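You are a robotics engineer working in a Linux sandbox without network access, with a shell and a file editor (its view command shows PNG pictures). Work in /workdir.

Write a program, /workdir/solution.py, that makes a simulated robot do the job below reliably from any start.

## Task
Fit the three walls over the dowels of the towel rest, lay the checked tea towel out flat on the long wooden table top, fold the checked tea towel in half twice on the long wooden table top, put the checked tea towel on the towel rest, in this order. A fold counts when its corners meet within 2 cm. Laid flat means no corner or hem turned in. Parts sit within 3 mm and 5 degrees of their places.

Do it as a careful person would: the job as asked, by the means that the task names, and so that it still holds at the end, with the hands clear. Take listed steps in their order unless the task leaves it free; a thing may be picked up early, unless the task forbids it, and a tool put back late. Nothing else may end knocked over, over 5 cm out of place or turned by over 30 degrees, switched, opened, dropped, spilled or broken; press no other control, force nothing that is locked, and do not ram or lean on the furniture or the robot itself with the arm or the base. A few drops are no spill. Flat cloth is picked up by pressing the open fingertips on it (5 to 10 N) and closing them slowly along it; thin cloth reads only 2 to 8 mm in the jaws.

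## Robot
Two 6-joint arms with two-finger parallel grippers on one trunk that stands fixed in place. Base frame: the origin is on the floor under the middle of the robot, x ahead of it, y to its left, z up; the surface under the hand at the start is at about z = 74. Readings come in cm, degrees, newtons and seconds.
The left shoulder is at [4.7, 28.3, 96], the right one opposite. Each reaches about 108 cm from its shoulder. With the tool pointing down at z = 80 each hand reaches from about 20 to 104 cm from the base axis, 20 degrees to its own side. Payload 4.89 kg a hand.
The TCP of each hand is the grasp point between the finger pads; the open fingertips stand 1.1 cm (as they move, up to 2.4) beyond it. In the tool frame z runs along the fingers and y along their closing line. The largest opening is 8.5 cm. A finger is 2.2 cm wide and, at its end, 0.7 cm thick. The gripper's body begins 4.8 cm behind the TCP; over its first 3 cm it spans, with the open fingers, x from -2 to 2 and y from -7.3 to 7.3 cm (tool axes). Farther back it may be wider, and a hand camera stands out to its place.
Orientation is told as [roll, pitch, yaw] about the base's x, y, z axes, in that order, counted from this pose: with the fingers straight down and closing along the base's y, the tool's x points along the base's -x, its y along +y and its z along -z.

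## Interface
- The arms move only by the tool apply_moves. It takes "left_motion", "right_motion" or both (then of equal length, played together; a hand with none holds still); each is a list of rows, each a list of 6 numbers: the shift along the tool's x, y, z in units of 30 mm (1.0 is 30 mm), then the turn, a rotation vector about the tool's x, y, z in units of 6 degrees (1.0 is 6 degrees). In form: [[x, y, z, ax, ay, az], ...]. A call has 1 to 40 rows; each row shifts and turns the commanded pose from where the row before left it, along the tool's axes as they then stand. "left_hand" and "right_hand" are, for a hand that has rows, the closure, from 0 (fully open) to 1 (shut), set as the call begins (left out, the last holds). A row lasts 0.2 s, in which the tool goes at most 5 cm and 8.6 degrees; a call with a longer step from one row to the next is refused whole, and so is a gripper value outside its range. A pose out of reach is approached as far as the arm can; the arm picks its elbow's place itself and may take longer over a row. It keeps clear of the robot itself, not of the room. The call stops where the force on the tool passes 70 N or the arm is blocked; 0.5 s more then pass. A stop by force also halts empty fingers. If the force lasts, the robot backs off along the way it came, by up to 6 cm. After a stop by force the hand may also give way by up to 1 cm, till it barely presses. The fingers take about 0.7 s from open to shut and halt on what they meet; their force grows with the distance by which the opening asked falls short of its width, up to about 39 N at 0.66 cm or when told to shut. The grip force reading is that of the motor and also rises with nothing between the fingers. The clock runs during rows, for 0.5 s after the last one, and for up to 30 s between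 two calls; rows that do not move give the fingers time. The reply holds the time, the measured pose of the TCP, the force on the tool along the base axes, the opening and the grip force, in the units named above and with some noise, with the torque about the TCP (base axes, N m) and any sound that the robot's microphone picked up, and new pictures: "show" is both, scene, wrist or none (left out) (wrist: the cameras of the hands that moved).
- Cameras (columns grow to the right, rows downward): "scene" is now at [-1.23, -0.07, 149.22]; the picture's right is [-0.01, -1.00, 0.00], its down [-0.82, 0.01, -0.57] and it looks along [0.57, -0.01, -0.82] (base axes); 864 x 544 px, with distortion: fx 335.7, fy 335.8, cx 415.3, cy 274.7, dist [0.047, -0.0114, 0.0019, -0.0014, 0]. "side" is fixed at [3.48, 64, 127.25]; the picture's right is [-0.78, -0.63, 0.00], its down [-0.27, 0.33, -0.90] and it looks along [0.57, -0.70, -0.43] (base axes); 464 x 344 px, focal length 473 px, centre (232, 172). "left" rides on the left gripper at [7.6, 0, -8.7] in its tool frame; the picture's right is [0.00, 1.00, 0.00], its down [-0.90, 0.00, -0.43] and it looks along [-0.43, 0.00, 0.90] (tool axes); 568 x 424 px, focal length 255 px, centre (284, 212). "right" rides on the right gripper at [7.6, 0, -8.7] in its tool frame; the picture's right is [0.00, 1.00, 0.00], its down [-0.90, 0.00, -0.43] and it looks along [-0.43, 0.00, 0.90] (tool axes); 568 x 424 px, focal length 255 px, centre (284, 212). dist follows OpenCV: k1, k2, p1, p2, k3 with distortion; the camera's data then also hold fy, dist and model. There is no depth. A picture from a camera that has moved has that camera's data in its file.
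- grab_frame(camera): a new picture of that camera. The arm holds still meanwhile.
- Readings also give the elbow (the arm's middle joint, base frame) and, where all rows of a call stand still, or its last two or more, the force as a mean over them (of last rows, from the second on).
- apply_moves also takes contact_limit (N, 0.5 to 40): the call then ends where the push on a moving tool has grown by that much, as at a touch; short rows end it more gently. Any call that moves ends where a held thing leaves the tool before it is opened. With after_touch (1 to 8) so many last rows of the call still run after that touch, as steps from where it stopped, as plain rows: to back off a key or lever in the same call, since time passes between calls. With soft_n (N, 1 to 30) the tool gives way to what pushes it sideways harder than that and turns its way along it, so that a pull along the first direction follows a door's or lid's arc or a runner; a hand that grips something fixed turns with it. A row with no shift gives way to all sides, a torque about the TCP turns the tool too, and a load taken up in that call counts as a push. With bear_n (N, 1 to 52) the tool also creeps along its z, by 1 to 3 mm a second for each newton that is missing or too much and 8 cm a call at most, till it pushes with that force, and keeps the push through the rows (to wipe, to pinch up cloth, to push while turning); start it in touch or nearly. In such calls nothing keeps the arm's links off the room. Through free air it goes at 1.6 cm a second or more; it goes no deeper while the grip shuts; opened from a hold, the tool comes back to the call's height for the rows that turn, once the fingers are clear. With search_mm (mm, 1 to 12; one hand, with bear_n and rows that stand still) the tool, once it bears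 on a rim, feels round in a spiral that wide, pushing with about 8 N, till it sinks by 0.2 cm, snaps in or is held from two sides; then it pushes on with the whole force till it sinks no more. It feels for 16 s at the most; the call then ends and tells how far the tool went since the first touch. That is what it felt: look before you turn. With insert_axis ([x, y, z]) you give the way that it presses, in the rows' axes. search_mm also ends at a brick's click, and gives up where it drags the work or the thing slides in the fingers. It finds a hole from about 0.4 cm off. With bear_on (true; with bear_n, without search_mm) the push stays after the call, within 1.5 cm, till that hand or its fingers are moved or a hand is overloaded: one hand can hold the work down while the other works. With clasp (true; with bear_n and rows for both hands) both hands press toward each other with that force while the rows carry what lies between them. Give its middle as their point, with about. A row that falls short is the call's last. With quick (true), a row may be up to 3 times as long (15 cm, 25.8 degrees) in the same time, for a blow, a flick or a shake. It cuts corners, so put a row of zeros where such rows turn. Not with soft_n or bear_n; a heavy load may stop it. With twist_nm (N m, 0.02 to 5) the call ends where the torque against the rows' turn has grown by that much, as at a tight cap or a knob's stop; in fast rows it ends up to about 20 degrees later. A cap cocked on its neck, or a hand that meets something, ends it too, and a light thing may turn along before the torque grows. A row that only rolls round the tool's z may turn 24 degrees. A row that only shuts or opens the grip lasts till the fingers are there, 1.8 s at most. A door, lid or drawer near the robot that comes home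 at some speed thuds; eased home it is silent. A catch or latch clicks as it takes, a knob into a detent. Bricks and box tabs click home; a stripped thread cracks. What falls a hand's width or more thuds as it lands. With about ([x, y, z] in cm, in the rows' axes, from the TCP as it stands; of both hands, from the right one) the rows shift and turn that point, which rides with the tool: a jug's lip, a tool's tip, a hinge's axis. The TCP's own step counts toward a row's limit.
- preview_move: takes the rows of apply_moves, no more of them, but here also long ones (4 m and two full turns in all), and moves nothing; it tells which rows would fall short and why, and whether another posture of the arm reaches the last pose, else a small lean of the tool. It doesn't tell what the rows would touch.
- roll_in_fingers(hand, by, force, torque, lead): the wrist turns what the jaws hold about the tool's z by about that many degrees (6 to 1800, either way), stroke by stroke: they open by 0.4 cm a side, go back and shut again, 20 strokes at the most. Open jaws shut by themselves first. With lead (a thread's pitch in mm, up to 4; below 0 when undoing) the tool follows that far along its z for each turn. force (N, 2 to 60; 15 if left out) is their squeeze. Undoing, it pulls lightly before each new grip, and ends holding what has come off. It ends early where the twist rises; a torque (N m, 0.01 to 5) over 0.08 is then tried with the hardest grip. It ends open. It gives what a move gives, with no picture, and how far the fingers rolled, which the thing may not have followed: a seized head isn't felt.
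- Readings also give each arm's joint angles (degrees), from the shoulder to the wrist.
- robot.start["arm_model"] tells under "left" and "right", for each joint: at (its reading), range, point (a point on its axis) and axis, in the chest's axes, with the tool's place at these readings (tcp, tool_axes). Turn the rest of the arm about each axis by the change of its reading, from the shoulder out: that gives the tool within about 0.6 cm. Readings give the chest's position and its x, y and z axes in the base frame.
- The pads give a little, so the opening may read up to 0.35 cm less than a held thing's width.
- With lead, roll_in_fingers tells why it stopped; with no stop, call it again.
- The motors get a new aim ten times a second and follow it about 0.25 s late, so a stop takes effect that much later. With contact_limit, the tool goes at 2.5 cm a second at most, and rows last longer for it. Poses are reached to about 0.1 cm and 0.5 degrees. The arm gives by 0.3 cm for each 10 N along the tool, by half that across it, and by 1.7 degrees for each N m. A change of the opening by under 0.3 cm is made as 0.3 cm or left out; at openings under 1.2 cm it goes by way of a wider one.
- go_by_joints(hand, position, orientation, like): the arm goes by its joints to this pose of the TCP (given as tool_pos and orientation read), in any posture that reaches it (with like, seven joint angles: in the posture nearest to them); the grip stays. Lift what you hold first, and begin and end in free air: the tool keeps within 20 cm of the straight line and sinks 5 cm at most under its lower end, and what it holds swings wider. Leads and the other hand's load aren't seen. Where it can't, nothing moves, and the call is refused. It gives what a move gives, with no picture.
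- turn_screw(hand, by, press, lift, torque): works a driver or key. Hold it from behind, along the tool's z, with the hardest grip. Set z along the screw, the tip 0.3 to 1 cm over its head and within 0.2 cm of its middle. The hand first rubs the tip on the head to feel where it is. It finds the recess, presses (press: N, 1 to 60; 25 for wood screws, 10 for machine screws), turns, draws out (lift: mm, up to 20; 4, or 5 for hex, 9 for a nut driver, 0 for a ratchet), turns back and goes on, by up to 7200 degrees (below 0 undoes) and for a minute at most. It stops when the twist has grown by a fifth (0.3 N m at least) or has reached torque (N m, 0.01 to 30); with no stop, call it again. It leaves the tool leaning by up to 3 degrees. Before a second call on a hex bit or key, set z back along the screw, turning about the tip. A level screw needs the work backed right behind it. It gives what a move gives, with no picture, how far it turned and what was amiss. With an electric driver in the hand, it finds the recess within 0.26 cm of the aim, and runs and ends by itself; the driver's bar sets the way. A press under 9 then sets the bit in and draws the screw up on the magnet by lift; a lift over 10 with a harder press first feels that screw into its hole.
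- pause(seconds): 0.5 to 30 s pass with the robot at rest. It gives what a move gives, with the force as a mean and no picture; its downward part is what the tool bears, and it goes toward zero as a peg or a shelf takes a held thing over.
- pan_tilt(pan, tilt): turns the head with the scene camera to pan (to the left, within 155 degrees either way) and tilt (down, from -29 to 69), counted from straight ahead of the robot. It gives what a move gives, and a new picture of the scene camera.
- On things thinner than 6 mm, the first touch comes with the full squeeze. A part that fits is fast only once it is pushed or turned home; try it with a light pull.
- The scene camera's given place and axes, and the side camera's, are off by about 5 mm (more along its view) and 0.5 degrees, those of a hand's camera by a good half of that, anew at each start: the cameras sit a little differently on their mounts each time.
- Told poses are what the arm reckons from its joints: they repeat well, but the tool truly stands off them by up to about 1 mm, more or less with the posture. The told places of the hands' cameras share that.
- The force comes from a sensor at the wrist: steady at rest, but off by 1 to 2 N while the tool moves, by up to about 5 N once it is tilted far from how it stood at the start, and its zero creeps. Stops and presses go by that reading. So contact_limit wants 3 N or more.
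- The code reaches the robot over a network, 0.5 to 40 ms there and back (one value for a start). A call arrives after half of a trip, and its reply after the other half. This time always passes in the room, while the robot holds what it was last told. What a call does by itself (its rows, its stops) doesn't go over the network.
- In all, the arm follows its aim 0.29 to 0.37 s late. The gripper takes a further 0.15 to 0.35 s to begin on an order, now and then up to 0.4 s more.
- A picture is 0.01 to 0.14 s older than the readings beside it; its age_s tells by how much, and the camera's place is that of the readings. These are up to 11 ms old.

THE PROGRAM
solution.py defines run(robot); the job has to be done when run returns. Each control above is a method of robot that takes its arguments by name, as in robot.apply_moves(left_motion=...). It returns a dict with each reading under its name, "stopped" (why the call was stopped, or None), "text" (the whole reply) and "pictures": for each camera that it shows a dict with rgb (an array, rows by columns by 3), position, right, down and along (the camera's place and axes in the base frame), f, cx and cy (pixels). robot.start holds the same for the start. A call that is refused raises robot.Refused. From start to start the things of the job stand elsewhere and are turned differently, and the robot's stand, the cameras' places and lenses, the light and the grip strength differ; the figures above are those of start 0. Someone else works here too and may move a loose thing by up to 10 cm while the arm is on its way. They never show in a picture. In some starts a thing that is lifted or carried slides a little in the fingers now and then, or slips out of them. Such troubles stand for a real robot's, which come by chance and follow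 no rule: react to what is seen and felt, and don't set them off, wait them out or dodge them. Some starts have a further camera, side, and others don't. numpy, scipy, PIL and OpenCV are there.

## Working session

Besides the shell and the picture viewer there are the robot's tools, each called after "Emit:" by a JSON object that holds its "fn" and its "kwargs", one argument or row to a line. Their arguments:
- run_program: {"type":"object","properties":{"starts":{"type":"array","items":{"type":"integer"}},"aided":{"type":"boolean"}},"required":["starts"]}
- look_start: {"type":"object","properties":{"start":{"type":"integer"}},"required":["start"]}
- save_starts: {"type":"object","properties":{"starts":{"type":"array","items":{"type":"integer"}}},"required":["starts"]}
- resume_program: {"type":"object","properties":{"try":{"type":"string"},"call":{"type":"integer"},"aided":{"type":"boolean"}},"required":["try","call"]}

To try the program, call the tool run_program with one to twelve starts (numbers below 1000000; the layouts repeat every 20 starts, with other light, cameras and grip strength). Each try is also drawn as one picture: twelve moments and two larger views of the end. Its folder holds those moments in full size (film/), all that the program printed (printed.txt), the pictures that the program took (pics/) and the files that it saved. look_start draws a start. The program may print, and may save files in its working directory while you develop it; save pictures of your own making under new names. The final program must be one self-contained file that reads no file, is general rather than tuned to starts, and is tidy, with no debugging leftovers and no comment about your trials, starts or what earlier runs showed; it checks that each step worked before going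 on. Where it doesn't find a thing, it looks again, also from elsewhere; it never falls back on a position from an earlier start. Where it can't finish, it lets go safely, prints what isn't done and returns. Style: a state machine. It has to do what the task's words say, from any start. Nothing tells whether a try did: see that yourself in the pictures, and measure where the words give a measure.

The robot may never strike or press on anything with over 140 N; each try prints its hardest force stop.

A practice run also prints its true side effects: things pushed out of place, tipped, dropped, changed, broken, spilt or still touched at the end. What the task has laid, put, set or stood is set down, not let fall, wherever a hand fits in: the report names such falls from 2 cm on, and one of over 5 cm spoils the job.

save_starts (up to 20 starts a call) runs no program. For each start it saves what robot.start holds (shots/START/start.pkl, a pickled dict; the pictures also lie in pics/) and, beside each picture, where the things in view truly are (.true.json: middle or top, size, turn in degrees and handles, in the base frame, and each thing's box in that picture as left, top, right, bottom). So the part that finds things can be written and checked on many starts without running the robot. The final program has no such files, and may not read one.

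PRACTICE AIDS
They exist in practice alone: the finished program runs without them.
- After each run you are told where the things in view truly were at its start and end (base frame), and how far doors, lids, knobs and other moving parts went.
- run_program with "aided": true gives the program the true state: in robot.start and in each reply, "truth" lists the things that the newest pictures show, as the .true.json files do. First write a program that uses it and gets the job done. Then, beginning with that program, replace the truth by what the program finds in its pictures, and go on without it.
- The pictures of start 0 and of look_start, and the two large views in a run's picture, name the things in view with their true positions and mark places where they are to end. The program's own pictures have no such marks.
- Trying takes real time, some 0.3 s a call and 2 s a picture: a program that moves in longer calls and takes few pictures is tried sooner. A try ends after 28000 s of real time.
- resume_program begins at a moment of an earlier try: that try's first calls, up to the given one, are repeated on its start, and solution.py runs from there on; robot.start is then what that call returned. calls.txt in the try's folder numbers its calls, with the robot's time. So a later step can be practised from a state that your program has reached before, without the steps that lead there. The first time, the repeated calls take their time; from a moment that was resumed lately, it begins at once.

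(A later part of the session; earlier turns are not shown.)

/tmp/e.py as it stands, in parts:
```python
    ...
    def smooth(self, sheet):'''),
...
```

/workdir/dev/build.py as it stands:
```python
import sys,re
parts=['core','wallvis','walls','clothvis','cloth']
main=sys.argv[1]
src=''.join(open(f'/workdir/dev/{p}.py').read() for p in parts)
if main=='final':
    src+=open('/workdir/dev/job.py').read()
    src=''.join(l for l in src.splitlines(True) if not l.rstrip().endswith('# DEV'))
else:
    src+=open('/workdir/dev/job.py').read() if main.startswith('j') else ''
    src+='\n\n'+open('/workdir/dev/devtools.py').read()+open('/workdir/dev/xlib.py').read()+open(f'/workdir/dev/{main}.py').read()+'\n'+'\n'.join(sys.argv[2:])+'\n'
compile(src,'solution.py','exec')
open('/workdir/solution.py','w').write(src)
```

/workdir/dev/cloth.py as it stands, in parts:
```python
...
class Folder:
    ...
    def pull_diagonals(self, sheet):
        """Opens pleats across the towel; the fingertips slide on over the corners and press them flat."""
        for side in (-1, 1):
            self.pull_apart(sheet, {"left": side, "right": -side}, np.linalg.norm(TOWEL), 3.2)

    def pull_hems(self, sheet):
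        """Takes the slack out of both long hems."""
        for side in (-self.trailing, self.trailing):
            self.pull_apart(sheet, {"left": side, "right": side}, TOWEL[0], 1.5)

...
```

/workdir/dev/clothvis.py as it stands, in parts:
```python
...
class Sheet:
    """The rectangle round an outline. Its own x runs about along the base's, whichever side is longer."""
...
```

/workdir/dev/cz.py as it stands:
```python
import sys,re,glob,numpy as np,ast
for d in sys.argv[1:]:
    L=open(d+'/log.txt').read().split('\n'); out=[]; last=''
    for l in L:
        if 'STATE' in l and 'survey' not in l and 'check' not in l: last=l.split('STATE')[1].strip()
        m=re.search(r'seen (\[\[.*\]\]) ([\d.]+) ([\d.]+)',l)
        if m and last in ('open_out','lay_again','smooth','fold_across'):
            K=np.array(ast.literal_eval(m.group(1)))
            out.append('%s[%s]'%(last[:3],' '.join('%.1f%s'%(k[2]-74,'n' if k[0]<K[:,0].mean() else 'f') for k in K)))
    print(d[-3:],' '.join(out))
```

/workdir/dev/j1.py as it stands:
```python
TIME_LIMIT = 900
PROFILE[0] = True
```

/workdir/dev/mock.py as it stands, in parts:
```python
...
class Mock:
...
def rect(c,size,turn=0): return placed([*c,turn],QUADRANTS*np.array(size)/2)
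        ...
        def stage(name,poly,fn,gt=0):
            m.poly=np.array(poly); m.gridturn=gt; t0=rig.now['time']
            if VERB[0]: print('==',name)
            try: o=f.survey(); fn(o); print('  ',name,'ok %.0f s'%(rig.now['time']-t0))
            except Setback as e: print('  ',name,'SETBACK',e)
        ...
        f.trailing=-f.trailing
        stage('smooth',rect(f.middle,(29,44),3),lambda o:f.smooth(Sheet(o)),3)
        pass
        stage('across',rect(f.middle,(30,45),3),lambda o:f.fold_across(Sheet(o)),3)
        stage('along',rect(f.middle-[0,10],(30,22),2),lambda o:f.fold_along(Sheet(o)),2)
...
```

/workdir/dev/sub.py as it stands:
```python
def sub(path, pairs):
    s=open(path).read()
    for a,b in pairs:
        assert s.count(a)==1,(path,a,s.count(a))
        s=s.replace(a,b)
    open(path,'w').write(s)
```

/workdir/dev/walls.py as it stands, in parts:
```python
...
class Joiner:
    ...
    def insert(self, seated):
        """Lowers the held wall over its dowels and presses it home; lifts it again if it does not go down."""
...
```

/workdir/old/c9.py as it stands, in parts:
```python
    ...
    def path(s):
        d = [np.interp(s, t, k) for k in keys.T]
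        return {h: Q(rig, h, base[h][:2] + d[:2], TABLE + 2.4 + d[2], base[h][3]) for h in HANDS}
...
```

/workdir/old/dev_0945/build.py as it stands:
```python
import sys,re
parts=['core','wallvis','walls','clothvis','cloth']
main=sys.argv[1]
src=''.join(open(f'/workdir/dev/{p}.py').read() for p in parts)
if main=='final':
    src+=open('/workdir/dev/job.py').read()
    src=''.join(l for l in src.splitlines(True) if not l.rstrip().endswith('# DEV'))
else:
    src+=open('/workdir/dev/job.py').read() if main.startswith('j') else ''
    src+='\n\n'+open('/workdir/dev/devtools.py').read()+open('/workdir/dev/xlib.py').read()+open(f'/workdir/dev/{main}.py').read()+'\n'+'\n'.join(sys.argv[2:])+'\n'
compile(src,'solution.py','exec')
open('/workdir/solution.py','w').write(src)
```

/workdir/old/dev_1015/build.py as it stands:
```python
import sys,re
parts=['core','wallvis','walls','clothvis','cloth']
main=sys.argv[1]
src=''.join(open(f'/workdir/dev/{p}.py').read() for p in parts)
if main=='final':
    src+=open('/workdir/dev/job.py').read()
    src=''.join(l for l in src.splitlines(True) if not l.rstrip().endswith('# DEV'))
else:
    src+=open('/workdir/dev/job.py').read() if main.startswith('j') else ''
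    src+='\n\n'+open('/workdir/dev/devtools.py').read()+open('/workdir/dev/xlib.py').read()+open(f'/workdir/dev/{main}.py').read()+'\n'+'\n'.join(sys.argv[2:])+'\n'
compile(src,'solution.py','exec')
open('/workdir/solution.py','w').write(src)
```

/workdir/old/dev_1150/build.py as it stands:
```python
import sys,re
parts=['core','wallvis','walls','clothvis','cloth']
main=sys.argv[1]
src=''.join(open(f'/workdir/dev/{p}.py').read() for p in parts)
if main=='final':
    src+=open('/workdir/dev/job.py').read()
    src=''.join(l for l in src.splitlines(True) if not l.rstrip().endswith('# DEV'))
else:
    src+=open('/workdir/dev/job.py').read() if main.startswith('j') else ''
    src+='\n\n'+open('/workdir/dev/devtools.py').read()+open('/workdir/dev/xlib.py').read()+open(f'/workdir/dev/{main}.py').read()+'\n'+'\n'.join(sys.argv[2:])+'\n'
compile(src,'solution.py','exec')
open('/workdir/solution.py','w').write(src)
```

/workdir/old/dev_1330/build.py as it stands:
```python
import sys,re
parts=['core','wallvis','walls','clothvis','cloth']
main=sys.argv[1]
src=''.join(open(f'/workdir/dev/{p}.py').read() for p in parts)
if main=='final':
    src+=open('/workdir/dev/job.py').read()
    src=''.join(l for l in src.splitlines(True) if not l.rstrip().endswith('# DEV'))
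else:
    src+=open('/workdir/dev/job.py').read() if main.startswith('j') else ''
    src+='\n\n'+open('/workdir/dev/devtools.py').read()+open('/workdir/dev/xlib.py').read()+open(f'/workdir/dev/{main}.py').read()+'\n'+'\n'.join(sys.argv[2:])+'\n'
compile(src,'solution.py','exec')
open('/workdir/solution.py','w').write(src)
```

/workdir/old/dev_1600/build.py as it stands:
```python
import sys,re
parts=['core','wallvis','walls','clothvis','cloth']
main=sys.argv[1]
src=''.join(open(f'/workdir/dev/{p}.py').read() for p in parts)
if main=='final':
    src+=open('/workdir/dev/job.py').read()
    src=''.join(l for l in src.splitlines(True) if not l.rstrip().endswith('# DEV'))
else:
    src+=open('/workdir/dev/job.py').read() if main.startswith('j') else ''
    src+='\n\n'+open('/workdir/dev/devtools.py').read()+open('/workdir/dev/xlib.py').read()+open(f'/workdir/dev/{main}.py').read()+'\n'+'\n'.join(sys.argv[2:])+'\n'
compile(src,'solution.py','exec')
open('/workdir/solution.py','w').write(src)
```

```bash
cd /workdir && cat dev/core.py
```

```text
"""Fit the walls of the towel rest, lay the tea towel out, fold it twice and put it on the rest.

Lengths are in cm and angles in degrees, in the base frame. A hand's pose is
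[x, y, z, yaw, lean_x, lean_y]: the tool points down, is turned by yaw about the vertical and is
then leant by the horizontal rotation vector (lean_x, lean_y).
"""
import collections
import itertools

import cv2
import numpy as np
from scipy import ndimage
from scipy.optimize import least_squares
from scipy.spatial.transform import Rotation

TABLE = 74.0
TRAVEL_LEVEL = TABLE + 20.0
HANDS = ("left", "right")
TOOL_DOWN = np.diag([-1.0, 1.0, -1.0])
CAMERA_IN_TOOL = np.array([7.6, 0.0, -8.7])
FULL_OPENING = 8.5
FINGERTIP = 2.4
FINGER_THICKNESS = 1.3
ABOVE_FINGERS = 243
QUADRANTS = np.array([[-1, -1], [1, -1], [1, 1], [-1, 1]])
SIDE = {"left": 1, "right": -1}
PARKING = {"left": np.array([42, 50, TABLE + 32, 0, 0, 0]), "right": np.array([42, -32, TABLE + 32, 0, 0, 0])}
RIGHT_ASIDE = np.array([48, -66, TABLE + 32, 0, 0, 0])


class Setback(Exception):
    """A step did not go as planned; the state machine looks again and decides anew."""


# ---------------------------------------------------------------- geometry

def heading(angle):
    return np.array([np.cos(np.radians(angle)), np.sin(np.radians(angle))])


def bearing(vector):
    return float(np.degrees(np.arctan2(vector[1], vector[0])))


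def unit(vector):
    return np.asarray(vector, float) / max(np.linalg.norm(vector), 1e-9)


def across(vector):
    return np.array([-vector[1], vector[0]], float)


def wrap(angle, period=360.0, near=0.0):
    return (angle - near + period / 2) % period - period / 2 + near


def placed(frame, local):
    """Points given in a frame (x, y, turn) on the table, in the base frame."""
    axis = heading(frame[2])
    return np.asarray(frame[:2]) + np.asarray(local, float) @ np.array([axis, across(axis)])


def seen_from(frame, points):
    """Points given in the base frame, in a frame (x, y, turn) on the table."""
    return placed([0, 0, -frame[2]], np.asarray(points)[..., :2] - frame[:2])


def pose_at(xy, z, yaw=0.0, lean=(0.0, 0.0)):
    return np.array([xy[0], xy[1], z, yaw, lean[0], lean[1]], float)


def raised(pose, by):
    return pose + np.array([0, 0, by, 0, 0, 0])


def shifted(pose, by):
    return pose + np.array([by[0], by[1], 0, 0, 0, 0])


def tool_axes(pose):
    turn = Rotation.from_rotvec([pose[4], pose[5], 0], degrees=True) * Rotation.from_euler("z", pose[3], degrees=True)
    return turn.as_matrix() @ TOOL_DOWN


def advanced(pose, by):
    """A pose moved along its fingers."""
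    return pose + np.append(by * tool_axes(pose)[:, 2], np.zeros(3))


def lean_toward(direction, angle):
    """The lean that makes the fingers point that many degrees toward a level direction."""
    return -across(unit(direction)) * angle


# ---------------------------------------------------------------- pictures

class View:
    """A picture with its camera; fix is a correction (turn in degrees, shift) in the camera's axes."""

    def __init__(self, picture, fix=np.zeros(6), rows=None):
        self.picture = picture
        self.rgb = np.ascontiguousarray(picture["rgb"][:rows])
        told = np.array([picture["right"], picture["down"], picture["along"]], float).T
        self.axes = told @ Rotation.from_rotvec(fix[:3], degrees=True).as_matrix()
        self.eye = np.asarray(picture["position"], float) + told @ fix[3:]
        self.focal = np.array([picture["f"], picture.get("fy", picture["f"])], float)
        self.middle = np.array([picture["cx"], picture["cy"]], float) - 0.5
        self.dist = np.array(picture.get("dist", np.zeros(5)), float)

    def project(self, points):
        seen = (np.asarray(points, float) - self.eye) @ self.axes
        x, y = np.moveaxis(seen[..., :2] / np.maximum(seen[..., 2:], 1e-3), -1, 0)
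        if self.dist.any():
            k1, k2, p1, p2, k3 = self.dist
            r2 = np.minimum(x * x + y * y, 3.0)
            gain = 1 + r2 * (k1 + r2 * (k2 + r2 * k3))
            x, y = (x * gain + 2 * p1 * x * y + p2 * (r2 + 2 * x * x),
                    y * gain + 2 * p2 * x * y + p1 * (r2 + 2 * y * y))
        return np.stack([x, y], -1) * self.focal + self.middle

    def rays(self, pixels):
        flat = (np.asarray(pixels, float).reshape(-1, 1, 2) - self.middle) / self.focal
        flat = cv2.undistortPoints(flat, np.eye(3), self.dist)[:, 0]
        return np.c_[flat, np.ones(len(flat))] @ self.axes.T

    def on_level(self, pixels, z):
        rays = self.rays(pixels)
        return (self.eye + rays * ((z - self.eye[2]) / rays[:, 2:]))[:, :2]


class Plan:
    """What a view shows on the level z, drawn from above: columns run along x, rows along y."""

    def __init__(self, view, middle, size, step, z):
        self.view, self.step, self.z = view, step, z
        count = np.round(np.broadcast_to(size, 2) / step).astype(int)
        self.origin = np.asarray(middle[:2], float) - (count - 1) * step / 2
        x, y = np.meshgrid(*(self.origin[i] + step * np.arange(count[i]) for i in range(2)))
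        self.pixels = view.project(np.dstack([x, y, np.full_like(x, z)])).astype(np.float32)
        self.rgb = self.draw(view.rgb.astype(np.float32))
        self.seen = self.draw(np.ones(view.rgb.shape[:2], np.float32)) > 0.99

    def draw(self, image):
        return cv2.remap(image, self.pixels[..., 0], self.pixels[..., 1], cv2.INTER_LINEAR)

    def place(self, cells):
        return self.origin + self.step * np.asarray(cells, float)

    def places(self):
        return self.place(np.dstack(np.indices(self.seen.shape)[::-1]))

    def cell(self, points):
        return (np.asarray(points, float) - self.origin) / self.step

    def sample(self, image, points):
        cells = self.cell(points)
        return ndimage.map_coordinates(image.astype(np.float32), [cells[..., 1], cells[..., 0]], order=1)

    def disc(self, diameter):
        width = int(diameter / self.step) // 2 * 2 + 1
        return cv2.getStructuringElement(cv2.MORPH_ELLIPSE, (width, width))

    def opened(self, mask, diameter):
        return cv2.morphologyEx(mask.astype(np.uint8), cv2.MORPH_OPEN, self.disc(diameter)) > 0

    def closed(self, mask, diameter):
        return cv2.morphologyEx(mask.astype(np.uint8), cv2.MORPH_CLOSE, self.disc(diameter)) > 0


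def tints(rgb, blur=1.0):
    """Redness, yellowness and brightness; the first two do not change in a shadow."""
    logs = np.log(cv2.GaussianBlur(rgb.astype(np.float32), (0, 0), blur) + 4.0)
    return logs[..., 0] - logs[..., 1], logs[..., 1] - logs[..., 2], logs.mean(-1)


def table_tints(plan):
    """The tints of the bare table top, as the commonest warm and pale colour in a plan."""
    red, yellow, bright = tints(plan.rgb)
    warm = plan.seen & (yellow > 0.13) & (red < 0.3) & (bright > 4.3)
    if warm.sum() < 50:
        return 0.17, 0.3, 5.0
    return tuple(float(np.median(t[warm])) for t in (red, yellow, bright))


# ---------------------------------------------------------------- the robot

class Rig:
    """The two arms and the cameras, moved by poses in the base frame."""

    def __init__(self, robot):
        self.robot = robot
        self.now = robot.start
        self.yaw = {hand: 0.0 for hand in HANDS}
        self.fix = {camera: np.zeros(6) for camera in HANDS + ("scene",)}
        chest = np.array(robot.start["chest position"], float)
        self.base = {hand: chest + robot.start["arm_model"][hand]["point"][0] for hand in HANDS}

    def pose(self, hand):
        turn = Rotation.from_euler("xyz", self.now[hand + "_orientation"], degrees=True)
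        up = turn.apply([0, 0, 1.0])
        lean = across(unit(up[:2])) * np.degrees(np.arccos(np.clip(up[2], -1, 1)))
        level = Rotation.from_rotvec([-lean[0], -lean[1], 0], degrees=True) * turn
        yaw = wrap(bearing(level.apply([1.0, 0, 0])), near=self.yaw[hand])
        return pose_at(self.now[hand + "_tool_pos"], self.now[hand + "_tool_pos"][2], yaw, lean)

    def opening(self, hand):
        return self.now[hand + "_grip_width"]

    def force(self, hand):
        return np.array(self.now[hand + "_ft_force"], float)

    def azimuth(self, hand, point):
        """The direction of the arm's plane when its wrist is over a point."""
        offset = np.asarray(point[:2]) - self.base[hand][:2]
        return bearing(offset) + SIDE[hand] * np.degrees(np.arcsin(min(13.4 / np.linalg.norm(offset), 1.0)))

    def slack(self, hand, pose):
        """How far a pose lies inside the arm's reach; below zero it is out of reach."""
        fingers = tool_axes(pose)[:, 2]
        wrist = pose[:3] - 24.2 * fingers
        azimuth = self.azimuth(hand, wrist)
        outward = np.append(heading(azimuth), 0)
        last_link = unit(np.cross(fingers, np.append(across(outward), 0)))
        span = wrist - 10.0 * last_link - self.base[hand]
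        stretch = np.hypot(span @ outward, span[2])
        return 80.5 - stretch

    def cramped_lean(self, hand, point):
        """The lean that keeps the wrist far enough from the arm's base while the fingers work round a point."""
        inward = self.base[hand][:2] - point
        return lean_toward(inward, np.clip(2.3 * (31.5 - np.linalg.norm(inward)), 0, 25))

    def tip(self, hand):
        """The hand's pose, told for the point where its shut fingertips meet."""
        return advanced(self.pose(hand), FINGERTIP)

    def behind_tip(self, hand, tip):
        """The hand's pose for a pose of its fingertips, leant outward as far as its reach demands."""
        azimuth = self.azimuth(hand, tip)
        for angle in range(0, 60, 2):
            pose = advanced(pose_at(tip, tip[2], np.clip(tip[3], azimuth - 155, azimuth + 155),
                                    tip[4:] + lean_toward(heading(azimuth), angle)), -FINGERTIP)
            if self.slack(hand, pose) >= 0:
                break
        return pose

    def call(self, control, **arguments):
        try:
            self.now = getattr(self.robot, control)(**arguments)
        except self.robot.Refused as refusal:
            raise Setback(f"a move was refused: {refusal}") from refusal
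        for hand in HANDS:
            self.yaw[hand] = self.pose(hand)[3]
        trace(self, control, arguments)  # DEV
        return self.now

    def rows(self, hand, path):
        """The steps in the tool's axes that take a hand through these poses, from where it stands."""
        poses = [self.pose(hand)] + list(path)
        axes = [tool_axes(pose) for pose in poses]
        return [np.r_[axes[i].T @ (poses[i + 1] - poses[i])[:3] / 3.0,
                      Rotation.from_matrix(axes[i].T @ axes[i + 1]).as_rotvec(degrees=True) / 6.0].tolist()
                for i in range(len(path))]

    def reaches(self, hand, pose):
        """Whether a hand can come down to a pose from above."""
        rows = self.rows(hand, [(self.pose(hand) + raised(pose, 14)) / 2, raised(pose, 14), pose])
        return "fall short" not in self.robot.preview_move(**{hand + "_motion": rows})["text"]

    def play(self, paths, **options):
        """Runs each hand through its poses, one a row."""
        length = len(next(iter(paths.values())))
        rows = {hand: self.rows(hand, path) for hand, path in paths.items()}
        for first in range(0, length, 40):
            for hand in paths:
                self.yaw[hand] = paths[hand][min(first + 40, length) - 1][3]
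            self.call("apply_moves", **{hand + "_motion": rows[hand][first:first + 40] for hand in paths}, **options)
            if self.now["stopped"]:
                break
        return self.now["stopped"]

    def move(self, routes, speed=22.0, **options):
        """Moves the hands together through their waypoints, in straight lines (speed in cm/s)."""
        routes = {hand: np.vstack([self.pose(hand), np.atleast_2d(route)]) for hand, route in routes.items()}
        paths = {hand: [] for hand in routes}
        for leg, pace in enumerate(np.broadcast_to(speed, len(next(iter(routes.values()))) - 1)):
            steps = {hand: route[leg + 1] - route[leg] for hand, route in routes.items()}
            count = int(np.ceil(max(max(np.linalg.norm(step[:3]) / (0.2 * pace), np.linalg.norm(step[3:]) / 8.0, 1)
                                    for step in steps.values())))
            for hand, step in steps.items():
                paths[hand] += [routes[hand][leg] + step * (i + 1) / count for i in range(count)]
        return self.play(paths, **options)

    def go(self, routes, speed=22.0, **options):
        """A move through free air, which has to arrive."""
        self.move(routes, speed, **options)
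        self.check_arrival(routes)

    def glide(self, routes, speed=18.0, **options):
        """Moves the fingertips together through their waypoints, starting and ending gently."""
        routes = {hand: np.vstack([self.tip(hand), np.atleast_2d(route)]) for hand, route in routes.items()}
        legs = np.array([np.diff(route, axis=0) for route in routes.values()])
        times = np.r_[0, np.cumsum(np.maximum(np.linalg.norm(legs[..., :3], axis=-1) / speed,
                                              np.linalg.norm(legs[..., 3:], axis=-1) / 36.0).max(0) + 1e-3)]
        count, excess = int(times[-1] / 0.2) + 3, np.inf
        while excess > 1 and count < 400:
            pace = np.minimum(np.minimum(np.arange(count), np.arange(count)[::-1]) + 1, 3)
            moments = times[-1] * np.cumsum(pace) / pace.sum()
            paths = {hand: [self.behind_tip(hand, tip) for tip in
                            np.transpose([np.interp(moments, times, column) for column in route.T])]
                     for hand, route in routes.items()}
            steps = np.array([np.diff([self.pose(hand)] + path, axis=0) for hand, path in paths.items()])
            excess = max(np.linalg.norm(steps[..., :3], axis=-1).max() / 4.8,
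                         np.linalg.norm(steps[..., 3:], axis=-1).max() / 8.3)
            count = int(count * excess) + 1
        self.play(paths, **options)
        self.check_arrival(paths)

    def travel(self, tips, **options):
        """Rises, crosses and sinks to these poses of the fingertips."""
        routes = {}
        for hand, tip in tips.items():
            here = self.tip(hand)
            level = max(tip[2], min(here[2], TRAVEL_LEVEL))
            routes[hand] = [raised(here, max(min(level, TRAVEL_LEVEL) - here[2], 0)), raised(tip, level - tip[2]), tip]
        self.glide(routes, 22.0, **options)

    def park(self, hand, place=None):
        """Takes an empty hand out of the way."""
        place = PARKING[hand] if place is None else place
        if np.linalg.norm((self.tip(hand) - place)[:3]) > 2:
            self.travel({hand: place}, **jaws([hand], FULL_OPENING))

    def check_arrival(self, routes):
        for hand, route in routes.items():
            miss = self.pose(hand) - np.atleast_2d(route)[-1]
            if self.now["stopped"] or np.linalg.norm(miss[:3]) > 1.5 or np.linalg.norm(miss[3:]) > 5:
                note("   short", hand, self.pose(hand), np.atleast_2d(route)[-1])  # DEV
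                raise Setback(f"the {hand} hand's move ended early: {self.now['stopped'] or 'out of reach'}")

    def settle(self, hand, pose):
        """Takes up what a move has left of the way."""
        for _ in range(4):
            miss = self.pose(hand) - pose
            if np.linalg.norm(miss[:3]) < 0.06 and np.abs(miss[3:]).max() < 0.22:
                break
            self.move({hand: pose}, speed=5.0)

    def hold(self, hands, rows=1, **options):
        return self.play({hand: [self.pose(hand)] * rows for hand in hands}, **options)

    def look(self, camera, rows=None):
        return View(self.robot.grab_frame(camera=camera)["pictures"][camera], self.fix[camera], rows)


def jaws(hands, opening):
    """The arguments of a move that set these hands to an opening."""
    return {hand + "_hand": float(np.clip(1 - opening / FULL_OPENING, 0, 1)) for hand in hands}
```

```bash
cd /workdir && python3 - <<'E'
import sys; sys.path.insert(0,'dev')
from sub import sub
sub('dev/mock.py',[("""        stage('smooth',rect(f.middle,(29,44),3),lambda o:f.smooth(Sheet(o)),3)
        pass
""","""        stage('diag',rect(f.middle,(25,44),3),lambda o:f.pull_diagonals(Sheet(o)),3)
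        stage('hems',rect(f.middle,(29,44),3),lambda o:f.pull_hems(Sheet(o)),3)
""")])
sub('dev/cz.py',[("'smooth',","'pull_diagonals','pull_hems',"),("last[:3]","last[:6]")])
E
printf 'TIME_LIMIT = 950\n' > dev/j1.py; python3 dev/mock.py 0,10,1; cat dev/xlib.py dev/j2.py
```

```text
0 edge 27.875 middle [51.67 21.75] rest [ 59.5 -20.5 -85. ]
   draw ok 31 s
   diag ok 54 s
   open ok 41 s
   again ok 41 s
   again+ ok 40 s
   diag ok 29 s
   hems ok 26 s
   across ok 29 s
   along ok 40 s
   put ok 42 s
10 edge 49.575 middle [68.8  27.25] rest [ 80.9 -15.   84. ]
   draw ok 31 s
   diag ok 54 s
   open ok 37 s
   again ok 39 s
   again+ ok 39 s
   diag ok 30 s
   hems ok 27 s
   across ok 30 s
   along ok 40 s
   put ok 43 s
1 edge 19.175 middle [49.8  26.05] rest [ 50.6 -16.2 -89. ]
   draw ok 31 s
   diag ok 54 s
   open ok 39 s
   again ok 40 s
   again+ ok 39 s
   diag ok 30 s
   hems ok 27 s
   across ok 29 s
   along ok 41 s
   put ok 42 s
def setup(robot, rest=(59.5, -20.5, -85.0), edge=29.1):
    patch_start(robot)
    rig = Rig(robot); f = Folder(rig, np.array(rest), edge)
    return rig, f
ORDER = {}
def stack(tag, rig, camera="scene", order=None):
    """corner offsets against their mean, top layer first"""
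    t = truth_of(rig, camera=camera) or truth_of(rig, camera="left") or truth_of(rig, camera="right")
    if t is None: note(tag, "no truth"); return
    K = np.array(t["own_corners"])[list(order or ORDER["o"])]
    gap = max(np.linalg.norm(a - b) for a in K for b in K)
    note("%-10s" % tag, "mean", K.mean(0).round(1), "dx", (K[:, 0] - K[:, 0].mean()).round(1), "dy", (K[:, 1] - K[:, 1].mean()).round(1), "z", K[:, 2], "MAX %.1f" % gap, "top", t.get("top_z"), "w %.2f %.2f" % (rig.opening("left"), rig.opening("right")))
    return K
def profile(rig, point, tag="prof"):
    rig.travel({"left": pose_at(np.array(point[:2]) + [0, 3], point[2] + 3.0, -90, lean_toward([0, -1], 42))}, **jaws(["left"], 8.5))
    v = rig.look("left"); _N["n"] += 1
    cv2.imwrite("sk_%03d_%s.png" % (_N["n"], tag), cv2.resize(v.rgb[::-1, ::-1, ::-1][90:290, 134:434], None, fx=2, fy=2, interpolation=cv2.INTER_CUBIC))
TIME_LIMIT = 560
PROFILE[0] = True
VARIANTS = [(40, 2.5, 3.5, 0), (0, 1.5, 4.5, 4.5), (25, 2, 4, 3)]
_K = [0]
def _check_walls(self):
    self.folder = self.folder or Folder(self.rig, self.joiner.frame, self.joiner.edge)
    _K[0] = int(self.joiner.frame[1] * 10) % 3
    return self.survey
def _check_laid(self):
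    self.after_survey = self.check_laid
    if self.sheet.shows_long_edge(-1) or self.sheet.shows_long_edge(1):
        VARIANT[0] = VARIANTS[_K[0] % 3]; _K[0] += 1
        return self.lay_again
    return self.draw_out
Job.check_walls = _check_walls; Job.check_laid = _check_laid
```

```bash
cd /workdir && python3 dev/build.py j1
```

```text
(no output)
```

Emit:
{"fn": "run_program", "kwargs": {
  "starts": [140,142,146,150,153,156],
  "aided": true
}}

```text
start 140: the program ran to its end; ended at 959 s after 494 calls; force stops 0; side effects: none; picture: runs/047_start140/film.png
truly, at the start (base frame, cm): towel rest middle [59.5, -20.5, 75.5], turned -85.0 degrees; long wall middle [42.9, -20.7, 75.8], turned -92.0 degrees; short wall middle [38.6, -25.6, 75.8], turned -88.0 degrees; short wall middle [32.8, -13.7, 75.8], turned -99.0 degrees; checked tea towel middle [58.2, 27.0, 76.5], its own corners [[62.2, 36.5, 76.3], [50.5, 26.9, 75.8], [50.6, 21.5, 77.7], [67.2, 25.4, 74.1]], 21% lying open; long wooden table top top [64.0, 10.0, 74.0], turned 90.0 degrees; towel rest top [58.6, -20.6, 75.2], turned -85.0 degrees; descaler box middle [54.5, -48.0, 75.4], turned 0.0 degrees; glove box middle [41.0, -48.0, 75.3], turned 0.0 degrees; scourer box middle [51.5, -56.5, 75.9], turned 0.0 degrees; sponge box middle [64.0, -55.5, 75.8], turned -90.0 degrees; dish soap box middle [39.0, -56.5, 75.5], turned 0.0 degrees; towel rest leaflet middle [86.9, -10.6, 87.3], turned -89.0 degrees
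truly, at the end (base frame, cm): towel rest middle [59.5, -20.5, 75.5], turned -85.0 degrees; long wall middle [70.6, -19.4, 77.0], turned -85.0 degrees; short wall middle [57.3, -5.8, 77.0], turned 5.0 degrees; short wall middle [60.1, -35.3, 77.0], turned 5.0 degrees; checked tea towel middle [47.2, 21.3, 74.2], its own corners [[61.7, 44.5, 74.1], [61.1, 1.6, 75.2], [32.7, -1.4, 74.4], [33.3, 41.4, 74.1]], 88% lying open; long wooden table top top [64.0, 10.0, 74.0], turned 90.0 degrees; towel rest top [58.7, -20.6, 75.2], turned -85.0 degrees; glove box middle [41.0, -48.0, 75.3], turned 0.0 degrees; descaler box middle [54.5, -48.0, 75.4], turned 0.0 degrees; dish soap box middle [39.0, -56.5, 75.5], turned 0.0 degrees; cutlery cup middle [63.5, 67.5, 78.3], turned -90.0 degrees; scourer box middle [51.5, -56.5, 75.9], turned 0.0 degrees; glass tier middle [49.0, 74.8, 76.1], turned -90.0 degrees
truly, parts that move: brown carton left wall turns from 90 (shut) to 0 (open) degrees: 2 at the start, 2 to 2 on the way, 2 at the end; brown carton left bottom flap turns from 90 (shut) to 0 (open) degrees: 0 at the start, 0 to 0 on the way, 0 at the end; brown carton left top flap turns from 90 (shut) to 0 (open) degrees: 0 at the start, 0 to 0 on the way, 0 at the end; brown carton front bottom flap turns from 90 (shut) to 0 (open) degrees: 0 at the start, 0 to 0 on the way, 0 at the end; brown carton front top flap turns from 90 (shut) to 0 (open) degrees: 0 at the start, 0 to 0 on the way, 0 at the end
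Setback in fit_wall: the right hand's move ended early: stopped in row 2 (right hand): the held thing left the tool; the commanded pose is now the measured one
Setback in put_on_rest: the crease did not come into the fingers
Setback in put_on_rest: the crease did not come into the fingers
Not done: laying the towel flat, the first fold, the second fold, putting the towel on the rest

start 142: the program ran to its end; ended at 986 s after 488 calls; force stops 1, the hardest at 70 N; side effects: none; picture: runs/047_start142/film.png
truly, at the start (base frame, cm): towel rest middle [56.2, -27.2, 75.5], turned -90.0 degrees; long wall middle [39.0, -19.4, 75.8], turned -85.0 degrees; short wall middle [33.1, -24.7, 75.8], turned -95.0 degrees; short wall middle [28.0, -31.1, 75.8], turned -94.0 degrees; checked tea towel middle [45.4, 15.3, 76.2], its own corners [[41.1, 25.2, 75.4], [42.3, 8.2, 74.1], [43.6, 5.3, 74.4], [50.9, 24.5, 74.1]], 27% lying open; long wooden table top top [59.0, 0.0, 74.0], turned 90.0 degrees; towel rest top [55.3, -27.2, 75.2], turned -90.0 degrees; descaler box middle [49.5, -58.0, 75.4], turned 0.0 degrees; towel rest leaflet middle [81.9, -19.2, 87.3], turned -88.0 degrees; sponge box middle [59.0, -65.5, 75.8], turned -90.0 degrees; scourer box middle [46.5, -66.5, 75.9], turned 0.0 degrees; glove box middle [36.0, -58.0, 75.3], turned 0.0 degrees
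truly, at the end (base frame, cm): towel rest middle [56.2, -27.2, 75.5], turned -89.0 degrees; long wall middle [67.4, -27.0, 77.0], turned -89.0 degrees; short wall middle [55.1, -12.4, 77.0], turned 1.0 degrees; short wall middle [55.6, -42.0, 77.0], turned 1.0 degrees; checked tea towel middle [52.1, 14.4, 74.2], its own corners [[38.6, -8.4, 74.5], [41.7, 33.6, 74.1], [65.3, 36.9, 76.0], [66.7, -6.0, 74.1]], 90% lying open; long wooden table top top [59.0, 0.0, 74.0], turned 90.0 degrees; towel rest top [55.3, -27.2, 75.2], turned -89.0 degrees; cutlery cup middle [58.5, 57.5, 78.3], turned -90.0 degrees; glass tier middle [44.0, 64.8, 76.1], turned -90.0 degrees; drying peg middle [58.5, 64.4, 77.4], turned -90.0 degrees; drying peg middle [58.5, 70.2, 77.4], turned -90.0 degrees; glove box middle [36.0, -58.0, 75.3], turned 0.0 degrees; descaler box middle [49.5, -58.0, 75.4], turned 0.0 degrees; drying peg middle [58.5, 76.0, 77.4], turned -90.0 degrees
truly, parts that move: brown carton left top flap turns from 90 (shut) to 0 (open) degrees: 0 at the start, 0 to 0 on the way, 0 at the end; brown carton left wall turns from 90 (shut) to 0 (open) degrees: 2 at the start, 2 to 2 on the way, 2 at the end; brown carton left bottom flap turns from 90 (shut) to 0 (open) degrees: 0 at the start, 0 to 0 on the way, 0 at the end; brown carton front top flap turns from 90 (shut) to 0 (open) degrees: 0 at the start, 0 to 0 on the way, 0 at the end
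Setback in open_out: the fingers jammed on the table
Not done: laying the towel flat, the first fold, the second fold, putting the towel on the rest

start 146: the program ran to its end; ended at 1011 s after 502 calls; force stops 0; side effects: none; picture: runs/047_start146/film.png
truly, at the start (base frame, cm): towel rest middle [63.9, -26.7, 75.5], turned 89.0 degrees; long wall middle [47.6, -37.2, 75.8], turned -88.0 degrees; short wall middle [43.0, -41.1, 75.8], turned -88.0 degrees; short wall middle [38.4, -35.5, 75.8], turned -85.0 degrees; checked tea towel middle [67.5, 4.6, 76.2], its own corners [[68.3, 15.1, 76.2], [57.4, 0.4, 74.1], [62.6, -2.1, 76.3], [78.1, 10.3, 74.1]], 27% lying open; long wooden table top top [69.0, -10.0, 74.0], turned 90.0 degrees; towel rest top [64.8, -26.7, 75.2], turned 89.0 degrees; towel rest leaflet middle [88.5, -17.5, 87.3], turned -90.0 degrees; glove box middle [46.0, -68.0, 75.3], turned 0.0 degrees; descaler box middle [59.5, -68.0, 75.4], turned 0.0 degrees
truly, at the end (base frame, cm): towel rest middle [63.8, -27.0, 75.5], turned 89.0 degrees; long wall middle [52.7, -26.8, 77.0], turned -91.0 degrees; short wall middle [64.5, -41.8, 77.0], turned -1.0 degrees; short wall middle [64.8, -12.2, 77.0], turned -1.0 degrees; checked tea towel middle [48.3, 16.9, 74.4], its own corners [[41.3, -8.7, 76.4], [63.5, 27.0, 75.4], [39.6, 42.2, 74.1], [63.1, 7.1, 74.1]], 60% lying open; long wooden table top top [69.0, -10.0, 74.0], turned 90.0 degrees; towel rest top [64.7, -27.0, 75.2], turned 89.0 degrees; glass tier middle [54.0, 54.8, 76.1], turned -90.0 degrees; cutlery cup middle [68.5, 47.5, 78.3], turned -90.0 degrees; drying peg middle [68.5, 54.4, 77.4], turned -90.0 degrees; corner cap middle [40.0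, 74.9, 75.1], turned -90.0 degrees; drying peg middle [68.5, 60.2, 77.4], turned -90.0 degrees; corner cap middle [45.5, 77.9, 75.1], turned -90.0 degrees; drying peg middle [68.5, 66.0, 77.4], turned -90.0 degrees
truly, parts that move: brown carton left bottom flap turns from 90 (shut) to 0 (open) degrees: 0 at the start, 0 to 0 on the way, 0 at the end; brown carton left wall turns from 90 (shut) to 0 (open) degrees: 2 at the start, 2 to 2 on the way, 2 at the end
Setback in fold_along: the crease did not come into the fingers
Not done: laying the towel flat, the first fold, the second fold, putting the towel on the rest

start 150: the program ran to its end; ended at 976 s after 518 calls; force stops 0; side effects: none; picture: runs/047_start150/film.png
truly, at the start (base frame, cm): towel rest middle [80.9, -14.9, 75.5], turned 84.0 degrees; long wall middle [62.3, -25.8, 75.8], turned -90.0 degrees; short wall middle [58.5, -27.5, 75.8], turned -89.0 degrees; short wall middle [52.4, -21.6, 75.8], turned -91.0 degrees; checked tea towel middle [73.9, 22.5, 76.0], its own corners [[74.0, 32.3, 76.0], [69.5, 17.6, 74.1], [70.0, 14.9, 77.4], [84.1, 29.1, 74.1]], 23% lying open; long wooden table top top [84.0, 5.0, 74.0], turned 90.0 degrees; towel rest top [81.8, -15.0, 75.2], turned 84.0 degrees; glove box middle [61.0, -53.0, 75.3], turned 0.0 degrees; descaler box middle [74.5, -53.0, 75.4], turned 0.0 degrees; scourer box middle [71.5, -61.5, 75.9], turned 0.0 degrees; dish soap box middle [59.0, -61.5, 75.5], turned 0.0 degrees
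truly, at the end (base frame, cm): towel rest middle [80.9, -15.1, 75.5], turned 84.0 degrees; long wall middle [69.9, -14.0, 77.0], turned -96.0 degrees; short wall middle [80.4, -29.9, 77.0], turned -6.0 degrees; short wall middle [83.4, -0.5, 77.0], turned -6.0 degrees; checked tea towel middle [73.5, 27.2, 74.5], its own corners [[85.2, 48.7, 74.1], [83.5, 7.4, 74.1], [60.1, 5.2, 74.4], [60.8, 49.5, 74.1]], 81% lying open; long wooden table top top [84.0, 5.0, 74.0], turned 90.0 degrees; towel rest top [81.8, -15.2, 75.2], turned 84.0 degrees; glove box middle [61.0, -53.0, 75.3], turned 0.0 degrees
truly, parts that move: brown carton left bottom flap turns from 90 (shut) to 0 (open) degrees: 0 at the start, 0 to 0 on the way, 0 at the end; brown carton front bottom flap turns from 90 (shut) to 0 (open) degrees: 0 at the start, 0 to 0 on the way, 0 at the end; brown carton left wall turns from 90 (shut) to 0 (open) degrees: 2 at the start, 2 to 2 on the way, 2 at the end
Setback in open_out: a corner would not come into the fingers
Setback in pull_diagonals: the towel is not where it was seen
Not done: laying the towel flat, the first fold, the second fold, putting the towel on the rest

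start 153: the program ran to its end; ended at 1017 s after 486 calls; force stops 0; side effects: none; picture: runs/047_start153/film.png
truly, at the start (base frame, cm): towel rest middle [70.6, -21.3, 75.5], turned -91.0 degrees; long wall middle [53.7, -29.7, 75.8], turned 93.0 degrees; short wall middle [47.0, -26.0, 75.8], turned -92.0 degrees; short wall middle [41.9, -21.4, 75.8], turned -87.0 degrees; checked tea towel middle [70.8, 25.3, 76.2], its own corners [[69.4, 35.4, 75.1], [63.4, 18.5, 74.4], [68.0, 18.6, 77.5], [78.7, 29.8, 74.1]], 24% lying open; long wooden table top top [74.0, 5.0, 74.0], turned 90.0 degrees; towel rest top [69.7, -21.3, 75.2], turned -91.0 degrees; glove box middle [51.0, -53.0, 75.3], turned 0.0 degrees; descaler box middle [64.5, -53.0, 75.4], turned 0.0 degrees; dish soap box middle [49.0, -61.5, 75.5], turned 0.0 degrees; towel rest leaflet middle [96.1, -11.1, 87.3], turned -88.0 degrees; scourer box middle [61.5, -61.5, 75.9], turned 0.0 degrees
truly, at the end (base frame, cm): towel rest middle [70.6, -21.3, 75.5], turned -91.0 degrees; long wall middle [81.7, -21.5, 77.0], turned 89.0 degrees; short wall middle [69.9, -6.5, 77.0], turned -1.0 degrees; short wall middle [69.5, -36.1, 77.0], turned 0.0 degrees; checked tea towel middle [54.2, 21.4, 74.3], its own corners [[48.0, 47.9, 75.0], [67.0, 11.3, 74.1], [45.3, -4.9, 75.2], [67.5, 31.1, 76.2]], 60% lying open; long wooden table top top [74.0, 5.0, 74.0], turned 90.0 degrees; towel rest top [69.7, -21.3, 75.2], turned -91.0 degrees; glove box middle [51.0, -53.0, 75.3], turned 0.0 degrees; glass tier middle [59.0, 69.8, 76.1], turned -90.0 degrees; dish soap box middle [49.0, -61.5, 75.5], turned 0.0 degrees
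truly, parts that move: brown carton left bottom flap turns from 90 (shut) to 0 (open) degrees: 0 at the start, 0 to 0 on the way, 0 at the end; brown carton left wall turns from 90 (shut) to 0 (open) degrees: 2 at the start, 2 to 2 on the way, 2 at the end; brown carton front bottom flap turns from 90 (shut) to 0 (open) degrees: 0 at the start, 0 to 0 on the way, 0 at the end; brown carton left top flap turns from 90 (shut) to 0 (open) degrees: 0 at the start, 0 to 0 on the way, 0 at the end
Not done: laying the towel flat, the first fold, the second fold, putting the towel on the rest

start 156: the program ran to its end; ended at 823 s after 459 calls; force stops 0; side effects: none; picture: runs/047_start156/film.png
truly, at the start (base frame, cm): towel rest middle [49.7, -23.6, 75.5], turned 85.0 degrees; long wall middle [33.7, -31.9, 75.8], turned -92.0 degrees; short wall middle [28.9, -32.8, 75.8], turned -87.0 degrees; short wall middle [23.3, -25.8, 75.8], turned 88.0 degrees; checked tea towel middle [53.7, 13.5, 76.4], its own corners [[56.1, 23.5, 76.2], [44.6, 13.2, 74.3], [46.9, 8.5, 78.7], [65.7, 12.0, 74.1]], 24% lying open; long wooden table top top [54.0, -5.0, 74.0], turned 90.0 degrees; towel rest top [50.6, -23.7, 75.2], turned 85.0 degrees; descaler box middle [44.5, -63.0, 75.4], turned 0.0 degrees; glove box middle [31.0, -63.0, 75.3], turned 0.0 degrees; sponge box middle [54.0, -70.5, 75.8], turned -90.0 degrees; towel rest leaflet middle [76.2, -30.2, 87.3], turned -86.0 degrees; scourer box middle [41.5, -71.5, 75.9], turned 0.0 degrees; dish soap box middle [29.0, -71.5, 75.5], turned 0.0 degrees
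truly, at the end (base frame, cm): towel rest middle [49.7, -23.6, 75.5], turned 85.0 degrees; long wall middle [38.7, -22.7, 77.0], turned -95.0 degrees; short wall middle [49.5, -38.5, 77.0], turned -4.0 degrees; short wall middle [51.9, -8.9, 77.0], turned 175.0 degrees; checked tea towel middle [50.5, -23.2, 75.6], its own corners [[57.6, -12.5, 75.4], [56.4, -12.6, 75.3], [57.2, -12.6, 75.7], [58.0, -13.0, 75.6]], 27% lying open; long wooden table top top [54.0, -5.0, 74.0], turned 90.0 degrees; towel rest top [50.6, -23.7, 75.2], turned 85.0 degrees; cutlery cup middle [53.5, 52.5, 78.3], turned -90.0 degrees; drying peg middle [53.5, 59.4, 77.4], turned -90.0 degrees; glass tier middle [39.0, 59.8, 76.1], turned -90.0 degrees; drying peg middle [53.5, 65.2, 77.4], turned -90.0 degrees; drying peg middle [53.5, 71.0, 77.4], turned -90.0 degrees; towel rest leaflet middle [76.2, -30.2, 87.3], turned -86.0 degrees
truly, parts that move: brown carton left top flap turns from 90 (shut) to 0 (open) degrees: 0 at the start, 0 to 0 on the way, 0 at the end; brown carton left wall turns from 90 (shut) to 0 (open) degrees: 2 at the start, 2 to 2 on the way, 2 at the end; brown carton front top flap turns from 90 (shut) to 0 (open) degrees: 0 at the start, 0 to 0 on the way, 0 at the end
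Setback in lay_again: the fingers jammed on the table
The job is done.
```

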